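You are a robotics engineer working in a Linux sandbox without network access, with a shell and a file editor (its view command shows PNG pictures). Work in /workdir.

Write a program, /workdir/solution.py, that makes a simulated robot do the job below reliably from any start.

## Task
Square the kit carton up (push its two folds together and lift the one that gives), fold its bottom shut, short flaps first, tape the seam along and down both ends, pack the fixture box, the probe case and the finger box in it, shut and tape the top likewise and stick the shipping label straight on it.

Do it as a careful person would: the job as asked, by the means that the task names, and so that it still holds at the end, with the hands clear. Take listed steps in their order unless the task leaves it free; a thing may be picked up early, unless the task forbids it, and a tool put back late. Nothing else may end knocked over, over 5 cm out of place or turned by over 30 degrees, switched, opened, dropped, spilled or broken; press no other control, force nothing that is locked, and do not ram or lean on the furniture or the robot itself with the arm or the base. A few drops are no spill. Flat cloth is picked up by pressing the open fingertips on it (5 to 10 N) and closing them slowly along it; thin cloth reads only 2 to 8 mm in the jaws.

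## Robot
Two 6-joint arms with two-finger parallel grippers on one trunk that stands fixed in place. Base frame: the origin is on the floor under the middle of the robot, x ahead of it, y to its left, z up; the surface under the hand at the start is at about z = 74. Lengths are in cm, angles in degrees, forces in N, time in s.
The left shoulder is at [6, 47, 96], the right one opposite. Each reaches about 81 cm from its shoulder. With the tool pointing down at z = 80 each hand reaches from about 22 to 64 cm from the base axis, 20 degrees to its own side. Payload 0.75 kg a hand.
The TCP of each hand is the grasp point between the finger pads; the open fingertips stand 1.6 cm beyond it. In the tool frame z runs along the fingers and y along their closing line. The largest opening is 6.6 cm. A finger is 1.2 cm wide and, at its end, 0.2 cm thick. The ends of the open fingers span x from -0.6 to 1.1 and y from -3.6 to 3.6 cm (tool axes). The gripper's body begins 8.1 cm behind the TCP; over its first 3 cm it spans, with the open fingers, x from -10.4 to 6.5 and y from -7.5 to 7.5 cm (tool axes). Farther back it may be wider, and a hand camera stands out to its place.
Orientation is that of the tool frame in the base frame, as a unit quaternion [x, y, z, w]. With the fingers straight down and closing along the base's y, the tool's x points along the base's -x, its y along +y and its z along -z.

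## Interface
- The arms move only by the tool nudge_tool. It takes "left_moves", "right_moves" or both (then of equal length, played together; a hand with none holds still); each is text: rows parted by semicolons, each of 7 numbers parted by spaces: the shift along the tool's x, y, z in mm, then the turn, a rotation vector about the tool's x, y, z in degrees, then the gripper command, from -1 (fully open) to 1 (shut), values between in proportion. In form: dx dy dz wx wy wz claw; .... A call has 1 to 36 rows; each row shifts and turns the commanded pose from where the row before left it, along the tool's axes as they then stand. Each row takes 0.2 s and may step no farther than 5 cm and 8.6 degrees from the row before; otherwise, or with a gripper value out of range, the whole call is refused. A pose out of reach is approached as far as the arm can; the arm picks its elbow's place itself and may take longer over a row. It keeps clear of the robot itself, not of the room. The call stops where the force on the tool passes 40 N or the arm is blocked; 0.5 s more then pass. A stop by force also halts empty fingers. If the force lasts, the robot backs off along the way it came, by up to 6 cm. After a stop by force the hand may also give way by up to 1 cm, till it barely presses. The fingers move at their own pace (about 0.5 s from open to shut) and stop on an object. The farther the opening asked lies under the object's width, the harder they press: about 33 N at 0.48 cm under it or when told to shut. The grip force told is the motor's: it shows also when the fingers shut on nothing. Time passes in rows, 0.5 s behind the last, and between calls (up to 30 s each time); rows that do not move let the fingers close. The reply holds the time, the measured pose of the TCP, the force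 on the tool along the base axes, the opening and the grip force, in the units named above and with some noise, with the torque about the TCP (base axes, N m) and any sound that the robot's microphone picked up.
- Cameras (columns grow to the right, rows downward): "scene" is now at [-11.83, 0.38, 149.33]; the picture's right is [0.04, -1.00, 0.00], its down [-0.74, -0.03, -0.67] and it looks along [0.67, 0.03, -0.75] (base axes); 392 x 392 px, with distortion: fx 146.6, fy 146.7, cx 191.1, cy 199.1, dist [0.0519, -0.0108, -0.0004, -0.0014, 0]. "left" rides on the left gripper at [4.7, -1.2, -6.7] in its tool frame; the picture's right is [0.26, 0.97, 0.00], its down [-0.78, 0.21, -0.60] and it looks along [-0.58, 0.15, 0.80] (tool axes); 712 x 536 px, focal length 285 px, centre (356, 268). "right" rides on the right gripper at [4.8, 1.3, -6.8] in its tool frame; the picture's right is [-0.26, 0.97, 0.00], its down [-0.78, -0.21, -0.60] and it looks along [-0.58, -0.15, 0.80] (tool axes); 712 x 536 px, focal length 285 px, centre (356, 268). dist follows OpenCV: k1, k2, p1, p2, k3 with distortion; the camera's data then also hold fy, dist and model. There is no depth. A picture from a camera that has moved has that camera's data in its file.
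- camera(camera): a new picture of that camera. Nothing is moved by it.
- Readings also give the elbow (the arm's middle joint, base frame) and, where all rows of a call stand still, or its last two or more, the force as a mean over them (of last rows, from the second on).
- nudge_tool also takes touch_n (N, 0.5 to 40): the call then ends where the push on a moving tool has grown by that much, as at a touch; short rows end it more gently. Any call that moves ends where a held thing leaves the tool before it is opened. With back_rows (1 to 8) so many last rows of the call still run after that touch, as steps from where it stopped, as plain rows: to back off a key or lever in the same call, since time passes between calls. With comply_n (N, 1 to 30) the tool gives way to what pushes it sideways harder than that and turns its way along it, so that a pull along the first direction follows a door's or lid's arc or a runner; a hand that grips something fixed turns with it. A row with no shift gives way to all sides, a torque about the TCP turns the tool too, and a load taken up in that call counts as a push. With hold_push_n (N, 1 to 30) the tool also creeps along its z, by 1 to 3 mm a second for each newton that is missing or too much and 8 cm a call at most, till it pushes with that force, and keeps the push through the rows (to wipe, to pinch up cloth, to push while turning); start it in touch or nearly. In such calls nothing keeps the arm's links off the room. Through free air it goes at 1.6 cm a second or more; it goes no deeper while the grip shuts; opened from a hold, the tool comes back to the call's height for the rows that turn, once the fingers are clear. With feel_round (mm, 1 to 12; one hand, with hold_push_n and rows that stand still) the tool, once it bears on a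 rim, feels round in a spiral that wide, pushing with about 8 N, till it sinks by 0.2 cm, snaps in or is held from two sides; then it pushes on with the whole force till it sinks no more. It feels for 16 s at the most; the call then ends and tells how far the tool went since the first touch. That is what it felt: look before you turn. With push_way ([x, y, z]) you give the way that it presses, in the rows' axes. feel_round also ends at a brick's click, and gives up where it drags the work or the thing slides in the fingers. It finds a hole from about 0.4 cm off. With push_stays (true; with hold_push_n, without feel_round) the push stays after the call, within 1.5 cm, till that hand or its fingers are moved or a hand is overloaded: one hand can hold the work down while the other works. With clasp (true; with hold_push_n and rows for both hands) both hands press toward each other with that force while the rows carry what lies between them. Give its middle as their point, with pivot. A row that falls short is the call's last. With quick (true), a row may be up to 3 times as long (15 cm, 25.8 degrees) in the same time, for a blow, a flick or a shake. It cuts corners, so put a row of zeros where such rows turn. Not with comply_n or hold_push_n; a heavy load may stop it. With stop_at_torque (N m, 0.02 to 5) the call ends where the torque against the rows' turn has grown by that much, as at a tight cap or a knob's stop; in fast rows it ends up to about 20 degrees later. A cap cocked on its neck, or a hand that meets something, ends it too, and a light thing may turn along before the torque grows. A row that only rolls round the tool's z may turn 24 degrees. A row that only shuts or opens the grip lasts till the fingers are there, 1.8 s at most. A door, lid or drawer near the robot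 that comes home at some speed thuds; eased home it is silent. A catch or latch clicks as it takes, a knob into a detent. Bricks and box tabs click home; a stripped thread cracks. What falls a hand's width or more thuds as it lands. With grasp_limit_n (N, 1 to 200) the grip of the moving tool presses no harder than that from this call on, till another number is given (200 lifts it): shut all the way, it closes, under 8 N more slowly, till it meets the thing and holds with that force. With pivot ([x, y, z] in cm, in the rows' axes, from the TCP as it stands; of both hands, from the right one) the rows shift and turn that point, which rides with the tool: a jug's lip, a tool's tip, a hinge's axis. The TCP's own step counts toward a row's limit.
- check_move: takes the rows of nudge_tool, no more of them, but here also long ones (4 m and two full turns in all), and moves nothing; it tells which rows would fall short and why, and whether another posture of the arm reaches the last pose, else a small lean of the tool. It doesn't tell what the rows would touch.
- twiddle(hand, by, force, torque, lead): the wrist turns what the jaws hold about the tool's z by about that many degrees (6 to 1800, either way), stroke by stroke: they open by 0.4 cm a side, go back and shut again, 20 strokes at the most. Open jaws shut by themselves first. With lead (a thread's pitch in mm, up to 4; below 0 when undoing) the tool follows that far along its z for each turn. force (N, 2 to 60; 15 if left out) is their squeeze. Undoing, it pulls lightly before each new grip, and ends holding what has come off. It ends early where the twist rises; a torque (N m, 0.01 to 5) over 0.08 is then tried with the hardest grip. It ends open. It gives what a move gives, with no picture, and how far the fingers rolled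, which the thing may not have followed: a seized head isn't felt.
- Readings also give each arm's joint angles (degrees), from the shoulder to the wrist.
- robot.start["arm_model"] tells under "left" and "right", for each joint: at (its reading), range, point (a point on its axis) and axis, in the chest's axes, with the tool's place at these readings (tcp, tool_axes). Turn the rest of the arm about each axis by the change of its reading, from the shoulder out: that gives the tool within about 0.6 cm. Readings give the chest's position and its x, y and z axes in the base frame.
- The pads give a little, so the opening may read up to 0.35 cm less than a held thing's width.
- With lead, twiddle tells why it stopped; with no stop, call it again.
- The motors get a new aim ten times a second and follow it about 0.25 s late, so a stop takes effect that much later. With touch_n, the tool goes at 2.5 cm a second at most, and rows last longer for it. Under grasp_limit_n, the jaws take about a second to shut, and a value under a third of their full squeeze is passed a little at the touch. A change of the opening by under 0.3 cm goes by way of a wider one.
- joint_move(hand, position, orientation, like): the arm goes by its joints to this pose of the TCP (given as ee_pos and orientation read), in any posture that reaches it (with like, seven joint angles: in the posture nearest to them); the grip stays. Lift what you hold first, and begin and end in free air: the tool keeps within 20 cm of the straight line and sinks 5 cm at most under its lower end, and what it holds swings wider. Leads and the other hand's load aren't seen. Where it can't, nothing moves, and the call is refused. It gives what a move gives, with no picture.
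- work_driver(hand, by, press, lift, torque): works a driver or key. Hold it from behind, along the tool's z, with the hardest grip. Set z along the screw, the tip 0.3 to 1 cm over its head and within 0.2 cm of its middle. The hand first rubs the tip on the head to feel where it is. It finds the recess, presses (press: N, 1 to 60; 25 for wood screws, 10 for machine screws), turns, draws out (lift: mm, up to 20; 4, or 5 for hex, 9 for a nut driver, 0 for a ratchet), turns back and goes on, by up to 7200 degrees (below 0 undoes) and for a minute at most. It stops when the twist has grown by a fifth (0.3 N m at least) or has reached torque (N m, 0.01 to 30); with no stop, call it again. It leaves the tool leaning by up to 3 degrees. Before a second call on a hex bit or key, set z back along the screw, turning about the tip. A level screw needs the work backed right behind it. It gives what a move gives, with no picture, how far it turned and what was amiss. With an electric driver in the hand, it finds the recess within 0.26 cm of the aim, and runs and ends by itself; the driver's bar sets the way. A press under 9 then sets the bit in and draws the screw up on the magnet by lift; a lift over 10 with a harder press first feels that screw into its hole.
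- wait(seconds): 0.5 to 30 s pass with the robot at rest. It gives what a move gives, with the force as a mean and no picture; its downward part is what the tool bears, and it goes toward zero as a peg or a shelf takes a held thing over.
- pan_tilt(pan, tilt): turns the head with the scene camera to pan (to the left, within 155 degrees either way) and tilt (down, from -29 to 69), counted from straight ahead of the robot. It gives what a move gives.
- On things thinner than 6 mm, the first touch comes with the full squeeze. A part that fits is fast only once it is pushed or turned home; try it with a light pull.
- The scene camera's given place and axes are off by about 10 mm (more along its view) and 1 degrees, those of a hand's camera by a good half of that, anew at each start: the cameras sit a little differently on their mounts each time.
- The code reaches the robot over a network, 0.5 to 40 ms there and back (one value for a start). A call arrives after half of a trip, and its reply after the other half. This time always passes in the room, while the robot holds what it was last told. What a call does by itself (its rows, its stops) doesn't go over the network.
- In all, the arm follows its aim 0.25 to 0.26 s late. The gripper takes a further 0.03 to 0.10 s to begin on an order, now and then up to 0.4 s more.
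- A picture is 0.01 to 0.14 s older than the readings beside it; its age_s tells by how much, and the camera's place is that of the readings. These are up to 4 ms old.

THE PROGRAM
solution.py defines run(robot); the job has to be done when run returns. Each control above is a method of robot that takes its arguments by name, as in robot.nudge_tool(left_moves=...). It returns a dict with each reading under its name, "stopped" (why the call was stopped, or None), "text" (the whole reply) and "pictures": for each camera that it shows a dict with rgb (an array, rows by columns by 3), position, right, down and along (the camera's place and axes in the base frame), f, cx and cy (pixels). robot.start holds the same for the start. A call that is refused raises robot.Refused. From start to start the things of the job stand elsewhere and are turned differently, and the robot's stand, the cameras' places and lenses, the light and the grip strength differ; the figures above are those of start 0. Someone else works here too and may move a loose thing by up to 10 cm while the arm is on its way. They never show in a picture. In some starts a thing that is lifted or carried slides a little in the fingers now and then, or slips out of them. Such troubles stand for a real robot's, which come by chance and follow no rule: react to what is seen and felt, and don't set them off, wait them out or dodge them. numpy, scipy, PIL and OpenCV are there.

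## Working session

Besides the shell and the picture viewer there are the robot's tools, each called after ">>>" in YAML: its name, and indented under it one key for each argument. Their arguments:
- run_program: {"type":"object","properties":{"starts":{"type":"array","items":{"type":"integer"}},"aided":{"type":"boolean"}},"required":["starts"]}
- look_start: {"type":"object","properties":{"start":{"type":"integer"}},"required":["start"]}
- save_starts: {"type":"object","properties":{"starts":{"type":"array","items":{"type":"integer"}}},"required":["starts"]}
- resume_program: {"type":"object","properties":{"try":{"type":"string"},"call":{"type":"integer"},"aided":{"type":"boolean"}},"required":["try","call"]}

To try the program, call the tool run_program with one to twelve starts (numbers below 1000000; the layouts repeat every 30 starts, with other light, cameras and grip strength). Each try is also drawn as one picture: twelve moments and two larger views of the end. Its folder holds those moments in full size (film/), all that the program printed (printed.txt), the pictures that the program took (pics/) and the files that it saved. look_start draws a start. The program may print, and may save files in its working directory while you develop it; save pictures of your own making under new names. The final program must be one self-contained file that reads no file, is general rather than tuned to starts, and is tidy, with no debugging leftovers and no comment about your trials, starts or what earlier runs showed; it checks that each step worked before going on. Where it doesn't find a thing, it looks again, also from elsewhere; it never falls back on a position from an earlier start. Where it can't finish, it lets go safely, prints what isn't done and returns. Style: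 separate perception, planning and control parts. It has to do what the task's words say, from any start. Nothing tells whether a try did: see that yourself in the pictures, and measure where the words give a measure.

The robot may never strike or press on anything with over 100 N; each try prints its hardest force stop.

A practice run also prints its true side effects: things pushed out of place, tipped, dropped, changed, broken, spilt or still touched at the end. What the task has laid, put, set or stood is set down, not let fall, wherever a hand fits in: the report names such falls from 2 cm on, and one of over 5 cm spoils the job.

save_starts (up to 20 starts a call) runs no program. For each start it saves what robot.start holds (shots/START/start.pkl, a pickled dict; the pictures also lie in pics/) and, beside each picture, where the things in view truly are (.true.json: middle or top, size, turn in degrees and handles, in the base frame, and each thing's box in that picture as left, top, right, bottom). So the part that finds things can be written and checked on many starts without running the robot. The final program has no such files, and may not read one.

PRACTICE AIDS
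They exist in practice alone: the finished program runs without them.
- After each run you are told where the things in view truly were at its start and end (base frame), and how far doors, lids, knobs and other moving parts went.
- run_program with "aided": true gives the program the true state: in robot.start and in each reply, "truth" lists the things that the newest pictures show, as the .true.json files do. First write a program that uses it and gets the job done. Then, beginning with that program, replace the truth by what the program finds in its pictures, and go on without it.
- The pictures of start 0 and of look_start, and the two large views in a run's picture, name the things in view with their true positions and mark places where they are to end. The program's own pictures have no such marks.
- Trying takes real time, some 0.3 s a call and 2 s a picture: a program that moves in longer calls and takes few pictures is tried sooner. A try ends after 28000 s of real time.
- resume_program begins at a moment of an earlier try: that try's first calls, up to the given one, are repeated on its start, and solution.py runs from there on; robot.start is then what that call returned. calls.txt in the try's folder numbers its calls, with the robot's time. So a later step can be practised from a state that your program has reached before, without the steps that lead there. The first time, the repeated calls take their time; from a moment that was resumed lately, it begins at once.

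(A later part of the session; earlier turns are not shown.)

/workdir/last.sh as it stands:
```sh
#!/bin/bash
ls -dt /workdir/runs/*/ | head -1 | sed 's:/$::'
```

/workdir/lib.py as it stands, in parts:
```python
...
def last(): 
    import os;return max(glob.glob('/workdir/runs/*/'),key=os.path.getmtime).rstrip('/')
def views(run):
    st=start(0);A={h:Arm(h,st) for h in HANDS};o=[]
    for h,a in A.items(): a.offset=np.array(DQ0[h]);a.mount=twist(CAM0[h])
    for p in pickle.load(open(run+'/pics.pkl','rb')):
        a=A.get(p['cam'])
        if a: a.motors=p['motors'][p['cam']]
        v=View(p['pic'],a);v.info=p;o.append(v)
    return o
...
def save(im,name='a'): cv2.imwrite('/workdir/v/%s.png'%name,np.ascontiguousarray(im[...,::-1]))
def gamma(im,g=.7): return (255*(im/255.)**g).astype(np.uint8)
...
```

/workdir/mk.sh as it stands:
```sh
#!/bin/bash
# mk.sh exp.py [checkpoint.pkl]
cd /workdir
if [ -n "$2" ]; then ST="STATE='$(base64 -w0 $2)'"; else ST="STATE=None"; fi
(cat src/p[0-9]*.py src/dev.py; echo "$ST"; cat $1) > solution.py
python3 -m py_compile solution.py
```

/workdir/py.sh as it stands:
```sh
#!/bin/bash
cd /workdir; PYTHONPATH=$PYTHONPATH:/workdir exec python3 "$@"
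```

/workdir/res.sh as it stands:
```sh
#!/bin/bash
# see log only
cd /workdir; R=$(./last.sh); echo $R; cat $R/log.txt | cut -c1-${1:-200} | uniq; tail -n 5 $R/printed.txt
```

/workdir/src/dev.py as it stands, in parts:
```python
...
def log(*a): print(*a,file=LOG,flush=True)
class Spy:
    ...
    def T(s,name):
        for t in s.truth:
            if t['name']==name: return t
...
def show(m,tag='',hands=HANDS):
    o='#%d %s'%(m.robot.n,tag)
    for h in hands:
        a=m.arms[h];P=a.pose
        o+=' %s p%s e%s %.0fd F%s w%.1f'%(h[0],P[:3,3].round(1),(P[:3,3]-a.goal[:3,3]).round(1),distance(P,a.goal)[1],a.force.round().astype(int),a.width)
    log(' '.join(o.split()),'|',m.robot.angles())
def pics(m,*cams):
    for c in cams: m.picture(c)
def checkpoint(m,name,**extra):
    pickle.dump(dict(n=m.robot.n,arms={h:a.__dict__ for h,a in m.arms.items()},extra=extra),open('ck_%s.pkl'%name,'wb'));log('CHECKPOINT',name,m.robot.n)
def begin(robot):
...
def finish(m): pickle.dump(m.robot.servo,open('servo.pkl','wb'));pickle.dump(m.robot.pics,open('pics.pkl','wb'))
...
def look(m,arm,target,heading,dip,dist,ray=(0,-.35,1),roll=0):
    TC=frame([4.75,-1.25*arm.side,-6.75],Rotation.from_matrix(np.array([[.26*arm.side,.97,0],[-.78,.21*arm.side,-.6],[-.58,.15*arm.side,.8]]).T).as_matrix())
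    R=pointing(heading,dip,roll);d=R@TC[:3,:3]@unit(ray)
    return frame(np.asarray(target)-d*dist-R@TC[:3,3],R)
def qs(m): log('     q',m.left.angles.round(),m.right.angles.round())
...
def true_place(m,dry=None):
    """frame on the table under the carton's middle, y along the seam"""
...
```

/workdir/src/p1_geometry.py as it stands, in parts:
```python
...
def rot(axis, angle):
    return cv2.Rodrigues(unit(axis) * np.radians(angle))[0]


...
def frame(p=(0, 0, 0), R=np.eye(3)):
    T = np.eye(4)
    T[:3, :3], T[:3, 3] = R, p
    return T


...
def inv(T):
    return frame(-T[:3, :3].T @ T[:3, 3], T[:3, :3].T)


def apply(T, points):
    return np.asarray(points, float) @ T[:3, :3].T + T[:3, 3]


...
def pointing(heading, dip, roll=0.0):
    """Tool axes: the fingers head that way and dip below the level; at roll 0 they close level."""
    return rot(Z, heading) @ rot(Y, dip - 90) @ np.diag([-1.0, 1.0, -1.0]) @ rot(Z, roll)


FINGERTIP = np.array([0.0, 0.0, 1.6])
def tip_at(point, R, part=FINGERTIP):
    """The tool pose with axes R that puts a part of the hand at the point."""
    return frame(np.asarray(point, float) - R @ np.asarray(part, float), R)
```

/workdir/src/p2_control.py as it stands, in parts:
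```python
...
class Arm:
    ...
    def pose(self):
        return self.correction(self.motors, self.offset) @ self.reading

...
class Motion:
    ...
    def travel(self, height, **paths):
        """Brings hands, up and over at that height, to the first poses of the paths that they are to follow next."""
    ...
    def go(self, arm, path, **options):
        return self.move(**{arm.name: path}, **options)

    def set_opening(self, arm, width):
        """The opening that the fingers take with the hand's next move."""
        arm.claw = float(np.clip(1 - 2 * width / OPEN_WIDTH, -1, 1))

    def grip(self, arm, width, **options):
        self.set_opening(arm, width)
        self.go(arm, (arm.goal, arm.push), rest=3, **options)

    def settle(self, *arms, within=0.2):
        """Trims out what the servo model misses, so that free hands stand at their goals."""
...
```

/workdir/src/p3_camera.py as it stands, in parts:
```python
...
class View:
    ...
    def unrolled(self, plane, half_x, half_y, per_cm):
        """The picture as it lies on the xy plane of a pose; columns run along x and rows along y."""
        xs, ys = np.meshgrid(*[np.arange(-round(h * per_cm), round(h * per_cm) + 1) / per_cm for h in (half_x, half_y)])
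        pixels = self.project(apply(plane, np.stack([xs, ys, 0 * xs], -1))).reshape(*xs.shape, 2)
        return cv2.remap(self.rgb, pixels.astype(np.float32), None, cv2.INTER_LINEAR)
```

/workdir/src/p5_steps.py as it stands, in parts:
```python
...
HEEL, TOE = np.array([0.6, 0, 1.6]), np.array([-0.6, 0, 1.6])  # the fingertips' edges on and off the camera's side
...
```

View /workdir/v/a.png

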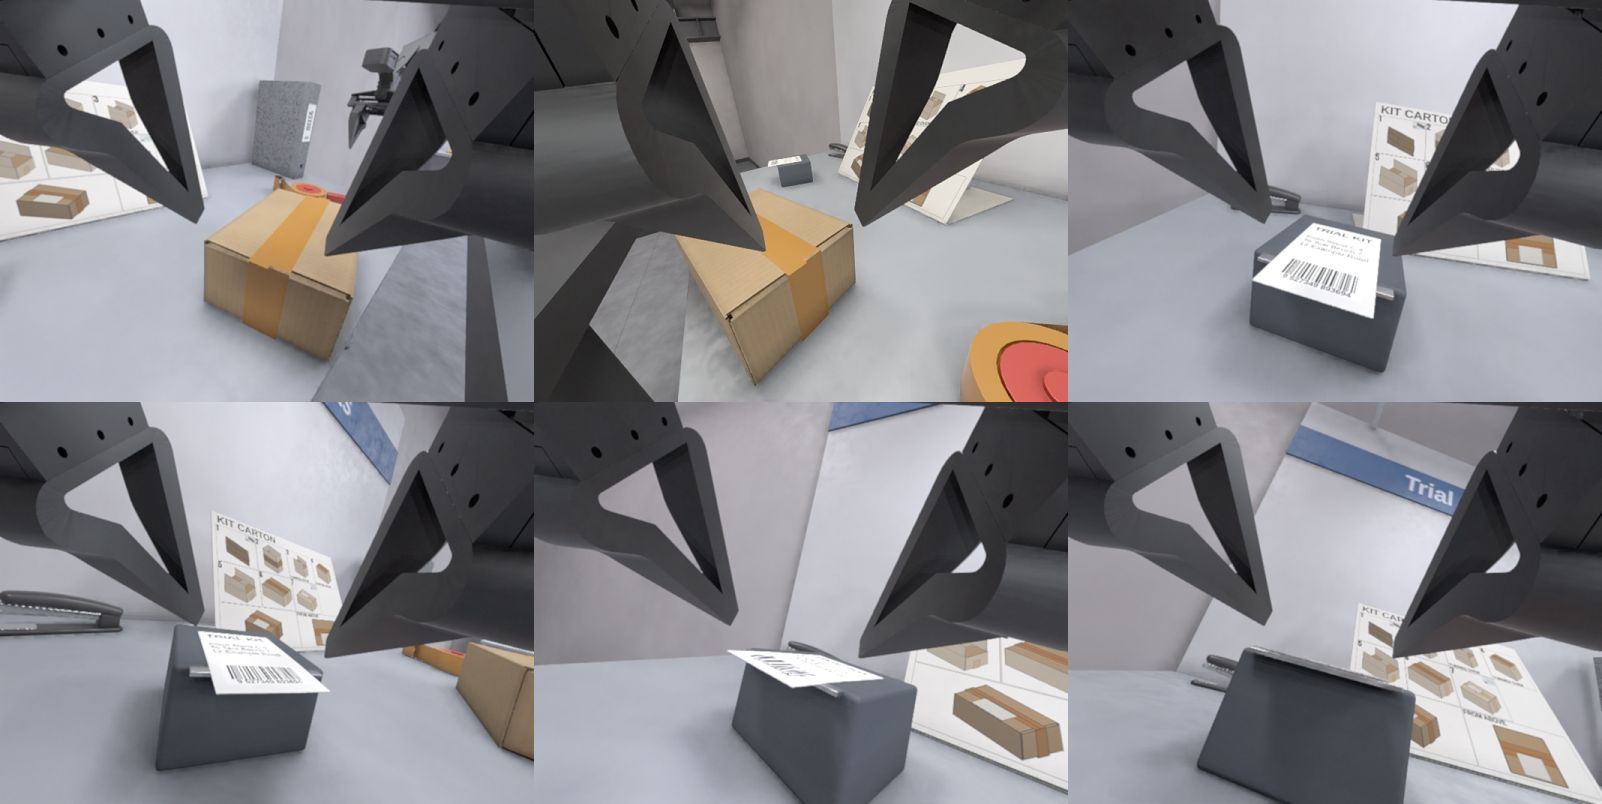

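```bash
cd /workdir
cat > /tmp/t.py <<'E'
from lib import *
ims=[]
for run,i in (('runs/051_start0',-1),('runs/051_start0',1),('runs/054_start0',-1)):
    V=[v for v in views(run) if v.info['cam']!='scene'];v=V[i]
    t=np.array([86.1,3.3,87.3])
    best=None
    R=rot(Z,-93)@rot(X,38)
    ims.append(v.unrolled(frame(t,R),25,22,12)[::-1])
save(np.hstack(ims))
E
./py.sh /tmp/t.py; ls v | head -30
```

```text
a.png
all.png
b.png
s0_hands.png
s0_scene.png
s1_hands.png
s1_scene.png
```

View /workdir/v/a.png

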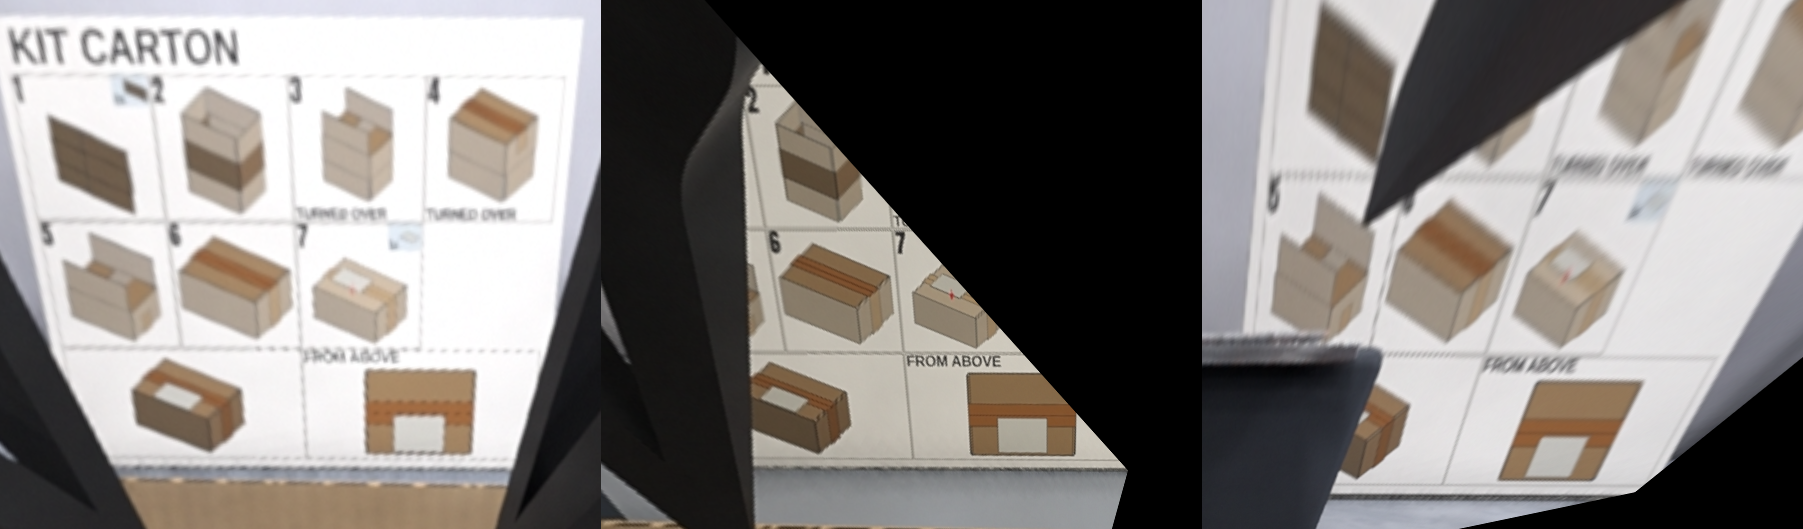

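```bash
cd /workdir && cat >> src/dev.py <<'E'
def lab(m,tag=''):
    t=m.robot.T('shipping label');log('   ',tag,'label',t and (t['centre'],t['size'],t['yaw'],t['tilt'],t['foot_top_z']))
E
cat > src/e28.py <<'E'
def run(robot):
    m=begin(robot);L,R=m.left,m.right;m.robot.verbose=0
    P=true_place(m,frame([40.8,-11,74],rot(Z,17)))
    F=frame([60.7,31.7,81.5],rot(Z,-107+90))   # x away from robot
    g=lambda x,z=0:F@tip_at([-5.7+x,0,z],pointing(0,22,-90))
    log(g(0)[:3,:3])
    m.set_opening(L,2.5)
    m.travel(96,left=[g(-4,1),g(1.4)],right=look(m,R,[54,28,82],70,25,28));qs(m)
    pics(m,'left');m.go(L,g(1.4),step=1);m.settle(L);pics(m,'left','right');lab(m);m.grip(L,0);show(m,'grip',['left']);pics(m,'left','right');lab(m)
    for x,z in ((0,.3),(-2,1),(-5,2),(-9,3),(-11,8)):
        m.go(L,g(x,z),step=.7);show(m,'pull',['left']);pics(m,'right');lab(m)
    pics(m,'left');checkpoint(m,'l',P=P)
    h=lambda y,z,d=22:P@tip_at([-4.2,y,10.62+z],pointing(-90,d,-90))
    m.travel(96,left=[h(4.3,8),h(4.3,1)],right=look(m,R,apply(P,[-4,0,13]),40,25,20));qs(m);pics(m,'left','right');lab(m)
    checkpoint(m,'m',P=P)
    finish(m)
E
./mk.sh src/e28.py runs/054_start0/ck_x.pkl && python3 dry.py 0 | tail -40
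```

```text
     q [ 14.  28. 137.  -3. -53.  91.] [  49.   50.   70.  100.   19. -110.]
   AUDIT #320 right margin 20 at [ 49.  42.  68.  70.  20. -78.] step 18
   AUDIT #321 right margin 11 at [  63.   -4.  156. -147.   41.  164.] step 7
     q [ 57.  29. 100. -45. -22. 126.] [  63.   -4.  156. -147.   41.  164.]
```

>>> resume_program:
  try: "054_start0"
  call: 296
  aided: true

```text
start 0: the program ran to its end; ended at 625 s after 32 calls; force stops 0; side effects: pk label is still touched; picture: runs/055_start0/film.png
truly, at the start (base frame, cm): kit carton middle [48.0, 3.5, 74.2], turned -90.0 degrees; fixture box middle [37.5, 27.2, 76.2], turned -162.0 degrees; kit carton inside top [43.5, 3.5, 82.8], turned -90.0 degrees; probe case middle [48.6, 27.9, 75.4], turned -80.0 degrees; finger box middle [35.8, -29.9, 75.7], turned -81.0 degrees; shipping label middle [60.7, 31.7, 81.5], turned -107.0 degrees; kit carton back bottom flap middle [38.6, -13.5, 75.2], turned to 0.0 degrees (shut 90.0, open 0.0); kit carton back wall middle [48.0, -13.5, 75.2], turned to 178.0 degrees (shut 90.0, open 0.0); kit carton front bottom flap middle [38.6, 3.5, 74.2], turned to 0.0 degrees (shut 90.0, open 0.0); kit carton left bottom flap middle [39.0, 7.0, 74.9], turned to 0.0 degrees (shut 90.0, open 0.0); kit carton left wall middle [48.0, 7.0, 74.9], turned to 2.0 degrees (shut 90.0, open 0.0); kit carton back top flap middle [57.4, -13.5, 75.2], turned to 0.0 degrees (shut 90.0, open 0.0); label feeder middle [63.2, 30.9, 77.7], turned -107.0 degrees; kit carton left top flap middle [57.0, 7.0, 74.9], turned to 0.0 degrees (shut 90.0, open 0.0); kit carton front top flap middle [57.4, 3.5, 74.2], turned to 0.0 degrees (shut 90.0, open 0.0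); red tape gun middle [51.6, -42.4, 76.9], turned 26.0 degrees
truly, at the end (base frame, cm): shipping label middle [36.8, -11.2, 90.3], turned -164.0 degrees; kit carton left top flap middle [38.6, -3.5, 83.8], turned to 91.6 degrees (shut 90.0, open 0.0); kit carton back top flap middle [36.7, -12.7, 84.3], turned to 90.1 degrees (shut 90.0, open 0.0); kit carton front top flap middle [44.9, -9.5, 84.3], turned to 90.3 degrees (shut 90.0, open 0.0); kit carton back wall middle [32.6, -13.9, 79.2], turned to 92.3 degrees (shut 90.0, open 0.0); kit carton left wall middle [37.2, 0.6, 79.2], turned to 87.7 degrees (shut 90.0, open 0.0); kit carton right top flap middle [43.0, -18.7, 83.8], turned to 91.8 degrees (shut 90.0, open 0.0); kit carton right wall middle [44.4, -22.7, 79.2], turned to 87.7 degrees (shut 90.0, open 0.0); red tape gun middle [52.8, -41.7, 76.9], turned 27.0 degrees
truly, parts that move: kit carton back bottom flap turns from 90 (shut) to 0 (open) degrees: 0 at the start, 0 to 90.1 on the way, 90 at the end; kit carton back wall turns from 90 (shut) to 0 (open) degrees: 178 at the start, 92.3 to 178 on the way, 92.3 at the end; kit carton front bottom flap turns from 90 (shut) to 0 (open) degrees: 0 at the start, 0 to 0 on the way, 0 at the end; kit carton left bottom flap turns from 90 (shut) to 0 (open) degrees: 0 at the start, 0 to 89.9 on the way, 89.8 at the end; kit carton left wall turns from 90 (shut) to 0 (open) degrees: 2 at the start, 2 to 87.7 on the way, 87.7 at the end; kit carton back top flap turns from 90 (shut) to 0 (open) degrees: 0 at the start, -13 to 90.3 on the way, 90.1 at the end; kit carton left top flap turns from 90 (shut) to 0 (open) degrees: 0 at the start, 0 to 172 on the way, 91.6 at the end; kit carton front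 top flap turns from 90 (shut) to 0 (open) degrees: 0 at the start, -15.4 to 90.3 on the way, 90.3 at the end
```

```bash
cd /workdir && ./res.sh 300 | grep -v AUDIT| sed 's/|.*//' ; cat > sheet.py <<'E'
# sheet.py cols scale [cam] [i0 i1] : hand pictures of the last run, upright-ish
from lib import *
import sys
cols,sc=int(sys.argv[1]),float(sys.argv[2]);cam=sys.argv[3] if len(sys.argv)>3 else 'lr'
V=[v for v in views(last()) if v.info['cam'][0] in cam]
if len(sys.argv)>4: V=eval('V[%s]'%sys.argv[4])
ims=[]
for v in V:
    im=gamma(v.rgb);im=np.rot90(im,2) if v.pose[2,1]>0 else im
    im=cv2.resize(np.ascontiguousarray(im),(int(712*sc),int(536*sc)),interpolation=cv2.INTER_AREA);cv2.putText(im,'%d %s'%(v.info['n'],v.info['cam']),(3,14),0,.5,(255,255,0),1);ims.append(im)
ims+=[0*ims[0]]*(-len(ims)%cols)
save(np.vstack([np.hstack(ims[i:i+cols]) for i in range(0,len(ims),cols)]))
E
./py.sh sheet.py 4 .6
```

```text
/workdir/runs/055_start0
[[-0.29 -0.36  0.89]
 [-0.96  0.11 -0.27]
 [-0.   -0.93 -0.37]]
     q [ 14.  28. 137.  -3. -53.  91.] [  49.   50.   70.   99.   20. -108.]
     label ([60.7, 31.7, 81.5], [7.6, 11.4, 0.0], -107.0, 0, [81.4, 81.6])
#307 grip l p[55.5 33.2 82.7] e[ 0.3 -0.2 0.6] 1d F[-9 3 10] w0.0 
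     label ([60.9, 31.6, 82.2], [7.6, 11.4, 0.0], -107.0, 0, [81.5, 82.9])
#310 pull l p[53.9 33.6 82.7] e[ 0. -0.2 0.3] 1d F[ 3 -1 -2] w0.0 
     label ([58.9, 32.1, 83.2], [7.6, 11.4, 0.0], -107.0, 33, [81.4, 85.0])
#312 pull l p[51.8 34.5 82.9] e[-0.1 0.1 -0.2] 0d F[ 4 -1 -6] w0.0 
     label ([57.2, 32.9, 82.3], [7.6, 11.4, 0.0], -108.0, 1, [81.5, 83.1])
#314 pull l p[48.9 35.3 84. ] e[-0.1 0. -0.1] 0d F[ 5 -2 -6] w0.0 
     label ([54.2, 33.7, 82.8], [7.6, 11.4, 0.0], -108.0, 13, [81.5, 84.2])
#316 pull l p[45.1 36.6 85. ] e[-0.1 0.1 -0.1] 0d F[ 4 -2 -4] w0.0 
     label ([49.6, 35.2, 82.0], [7.6, 11.4, 0.0], -108.0, 38, [78.8, 85.2])
#318 pull l p[43.2 37.2 89.9] e[-0.1 0.2 -0.2] 0d F[ 4 -2 -5] w0.0 
     label ([47.8, 35.9, 86.8], [7.6, 11.4, 0.0], -107.0, 36, [83.7, 89.9])
CHECKPOINT l 320
     q [ 57.  29. 100. -44. -22. 125.] [  63.   -4.  156. -146.   41.  164.]
     label ([36.8, -11.2, 90.3], [7.6, 11.4, 0.0], -164.0, 36, [87.3, 93.4])
CHECKPOINT m 328
```

View /workdir/v/a.png

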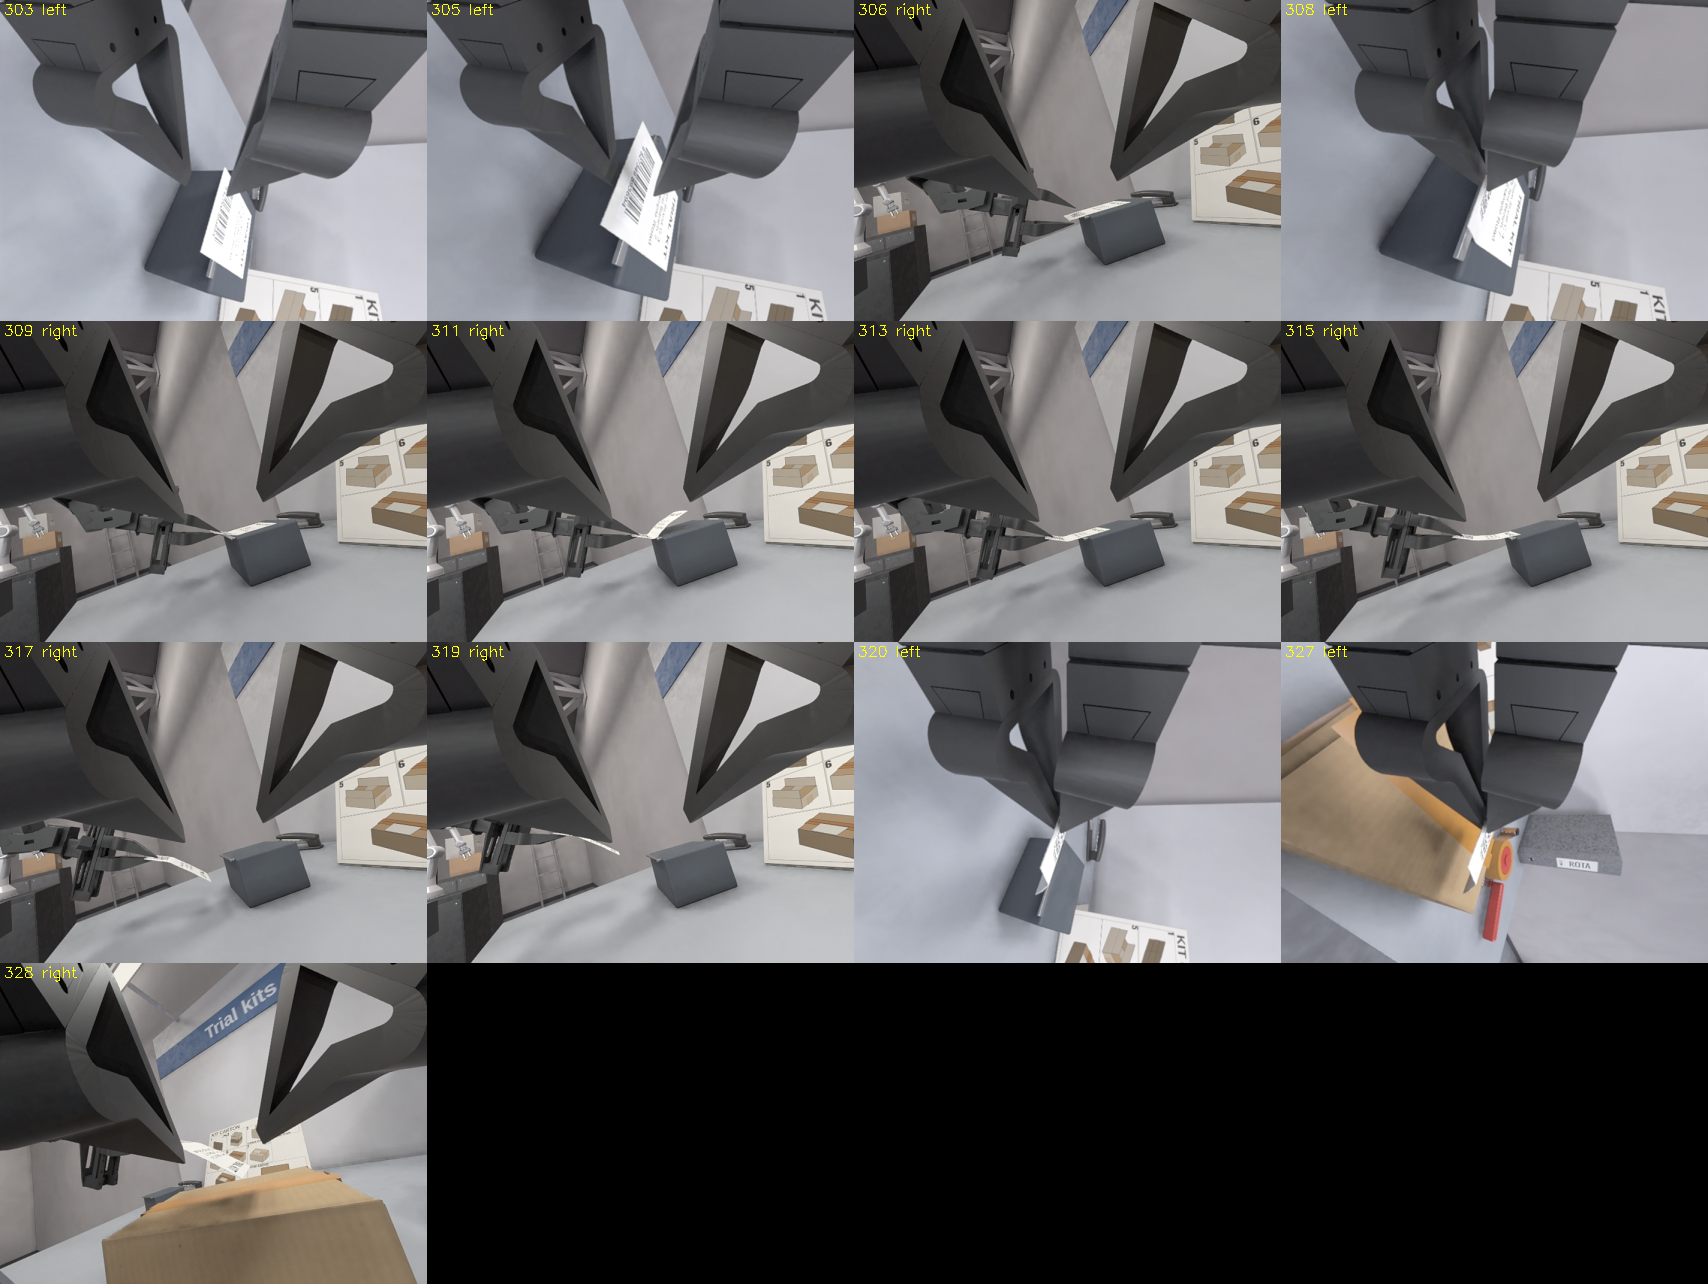

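```bash
cd /workdir && cat > src/e29.py <<'E'
def run(robot):
    m=begin(robot);L,R=m.left,m.right;m.robot.verbose=0
    P=m.extra['P']
    def lb(tag):
        pics(m,'right');t=m.robot.T('shipping label');log('#%d'%m.robot.n,tag,t and (apply(inv(P),t['centre'])-[0,0,10.62],t['yaw'],t['tilt'],t['foot_top_z']),apply(inv(P)@L.pose,FINGERTIP)-[0,0,10.62],L.force.round())
    h=lambda y,z,d=22:P@tip_at([-4.2,y,10.62+z],pointing(-90,d,-90))
    m.go(R,look(m,R,apply(P,[-4,0,11]),50,35,17,(0,.05,1)));m.go(L,h(2.5,6),step=1);m.settle(L);lb('above')
    for y,z in ((2.6,5),(3.3,3.8),(3.9,2),(4.2,.5)):
        m.go(L,h(y,z),step=.5);lb('lay')
    checkpoint(m,'n',P=P)
    m.grip(L,1.0);lb('open')
    for y,z in ((5.2,.9),(6.5,.9),(8,1),(10,3)):
        m.go(L,h(y,z),step=.4);lb('back')
    m.set_opening(L,0)
    w=lambda y,x=0,z=0,f=0:(P@tip_at([-4.2+x,y,10.62+z],pointing(-90,65),HEEL),-f*Z)
    m.go(L,[h(10,8),w(-4,0,6)[0]]);m.go(L,w(-4,0,0,6),step=.6);lb('press');m.go(L,w(5,0,0,6),step=.6);lb('wiped');m.go(L,w(10,0,8));lb('end')
    finish(m)
E
./mk.sh src/e29.py runs/055_start0/ck_m.pkl && python3 dry.py 0 | tail
```

```text
   AUDIT #329 right margin -5 at [  50.   13.  149. -180.   37.  180.] step 12
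   AUDIT #350 left margin -4 at [  60.   66.   11. -170.  -75.  176.] step 20; arms 3.9 apart
   AUDIT #351 left margin -4 at [  62.   66.   11. -175.  -79.  169.] step 1; arms 2.7 apart
   AUDIT #353 left margin -4 at [  62.   71.   11. -175.  -73.  168.] step 12; arms 3.4 apart
   AUDIT #355 left margin 3 at [  60.   43.   64. -172.  -48.  163.] step 4
```

>>> resume_program:
  try: "055_start0"
  call: 328
  aided: true

```text
start 0: the program ran to its end; ended at 652 s after 28 calls; force stops 0; side effects: none; picture: runs/056_start0/film.png
truly, at the start (base frame, cm): kit carton middle [48.0, 3.5, 74.2], turned -90.0 degrees; fixture box middle [37.5, 27.2, 76.2], turned -162.0 degrees; kit carton inside top [43.5, 3.5, 82.8], turned -90.0 degrees; probe case middle [48.6, 27.9, 75.4], turned -80.0 degrees; finger box middle [35.8, -29.9, 75.7], turned -81.0 degrees; shipping label middle [60.7, 31.7, 81.5], turned -107.0 degrees; kit carton back bottom flap middle [38.6, -13.5, 75.2], turned to 0.0 degrees (shut 90.0, open 0.0); kit carton back wall middle [48.0, -13.5, 75.2], turned to 178.0 degrees (shut 90.0, open 0.0); kit carton front bottom flap middle [38.6, 3.5, 74.2], turned to 0.0 degrees (shut 90.0, open 0.0); kit carton left bottom flap middle [39.0, 7.0, 74.9], turned to 0.0 degrees (shut 90.0, open 0.0); kit carton left wall middle [48.0, 7.0, 74.9], turned to 2.0 degrees (shut 90.0, open 0.0); kit carton back top flap middle [57.4, -13.5, 75.2], turned to 0.0 degrees (shut 90.0, open 0.0); label feeder middle [63.2, 30.9, 77.7], turned -107.0 degrees; kit carton left top flap middle [57.0, 7.0, 74.9], turned to 0.0 degrees (shut 90.0, open 0.0); kit carton front top flap middle [57.4, 3.5, 74.2], turned to 0.0 degrees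 (shut 90.0, open 0.0); red tape gun middle [51.6, -42.4, 76.9], turned 26.0 degrees
truly, at the end (base frame, cm): kit carton middle [48.5, -7.4, 79.2], turned -76.0 degrees; shipping label middle [36.4, -10.5, 84.5], turned -167.0 degrees; kit carton back wall middle [31.9, -12.3, 79.2], turned to 92.3 degrees (shut 90.0, open 0.0); kit carton back top flap middle [36.1, -11.3, 84.3], turned to 90.1 degrees (shut 90.0, open 0.0); kit carton left top flap middle [38.4, -2.2, 83.8], turned to 91.6 degrees (shut 90.0, open 0.0); kit carton back bottom flap middle [36.1, -11.3, 74.2], turned to 90.0 degrees (shut 90.0, open 0.0); kit carton right wall middle [43.2, -21.7, 79.2], turned to 87.7 degrees (shut 90.0, open 0.0); kit carton front top flap middle [44.4, -8.5, 84.3], turned to 90.3 degrees (shut 90.0, open 0.0); kit carton left wall middle [37.2, 1.9, 79.2], turned to 87.7 degrees (shut 90.0, open 0.0); red tape gun middle [52.8, -41.7, 76.9], turned 27.0 degrees
truly, parts that move: kit carton back bottom flap turns from 90 (shut) to 0 (open) degrees: 0 at the start, 0 to 90 on the way, 90 at the end; kit carton back wall turns from 90 (shut) to 0 (open) degrees: 178 at the start, 92.3 to 178 on the way, 92.3 at the end; kit carton front bottom flap turns from 90 (shut) to 0 (open) degrees: 0 at the start, 0 to 0 on the way, 0 at the end; kit carton left bottom flap turns from 90 (shut) to 0 (open) degrees: 0 at the start, 0 to 0 on the way, 0 at the end; kit carton left wall turns from 90 (shut) to 0 (open) degrees: 2 at the start, 2 to 87.7 on the way, 87.7 at the end; kit carton back top flap turns from 90 (shut) to 0 (open) degrees: 0 at the start, 0 to 90.1 on the way, 90.1 at the end; kit carton left top flap turns from 90 (shut) to 0 (open) degrees: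 0 at the start, 0 to 91.6 on the way, 91.6 at the end; kit carton front top flap turns from 90 (shut) to 0 (open) degrees: 0 at the start, 0 to 90.3 on the way, 90.3 at the end
```

```bash
cd /workdir && ./res.sh 300 | grep -v AUDIT| sed 's/|.*//' ; ./py.sh sheet.py 4 .6
```

```text
/workdir/runs/056_start0
   #329 ! right hand out of reach, approached as far as the arm can: row 3 (row 3: joint 4, 6 at its end (1 is at the shoulder); short by 1.6 cm and 3.0 degrees)
#331 above (array([-3.76, -0.69,  3.78]), -164.0, 36, [85.3, 91.5]) [-4.1   2.51  6.07] [-2.  7.  3.]
#333 lay (array([-3.83, -0.57,  2.78]), -164.0, 35, [84.5, 90.4]) [-4.16  2.67  4.98] [ 2. -1.  3.]
#335 lay (array([-3.96, -0.32,  2.28]), -164.0, 27, [84.5, 89.3]) [-4.3   3.29  3.83] [ 1. -2.  3.]
#337 lay (array([-3.85,  0.06,  1.38]), -164.0, 16, [84.5, 87.5]) [-4.18  4.01  2.  ] [ 1. -1.  2.]
#339 lay (array([-3.82,  0.16,  0.68]), -164.0, 1, [84.5, 86.0]) [-4.16  4.2   0.55] [ 1. -2.  2.]
CHECKPOINT n 339
#341 open (array([-3.85,  0.38,  0.28]), -164.0, 3, [84.5, 85.3]) [-4.11  4.29  0.42] [ 1. -2.  3.]
#343 back (array([-3.85,  0.38,  0.28]), -164.0, 2, [84.5, 85.3]) [-4.18  5.33  0.63] [ 4. -6. -4.]
#345 back (array([-3.85,  0.38, -0.02]), -164.0, 2, [84.5, 84.7]) [-4.12  6.51  0.58] [ 3. -6. -4.]
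#347 back (array([-3.85,  0.38, -0.02]), -164.0, 2, [84.5, 84.7]) [-4.17  8.08  0.76] [ 3. -6. -4.]
#349 back (array([-3.85,  0.38, -0.02]), -164.0, 2, [84.5, 84.7]) [-4.22 10.07  2.74] [ 3. -6. -4.]
   #350 ! left hand out of reach, approached as far as the arm can: row 13 (row 13: joint 6 at its end (1 is at the shoulder); short by 1.0 cm and 6.0 degrees)
#352 press (array([-3.85,  0.38, -0.02]), -164.0, 2, [84.5, 84.7]) [-5.16 -2.41  0.34] [-0.  3.  2.]
#354 wiped (array([-4.05,  1.8 , -0.12]), -167.0, 0, [84.5, 84.5]) [-4.9   4.47  0.11] [  6. -12.   0.]
#356 end (array([-4.05,  1.8 , -0.12]), -167.0, 0, [84.5, 84.5]) [-4.67  9.18  9.35] [ 4. -9. -0.]
```

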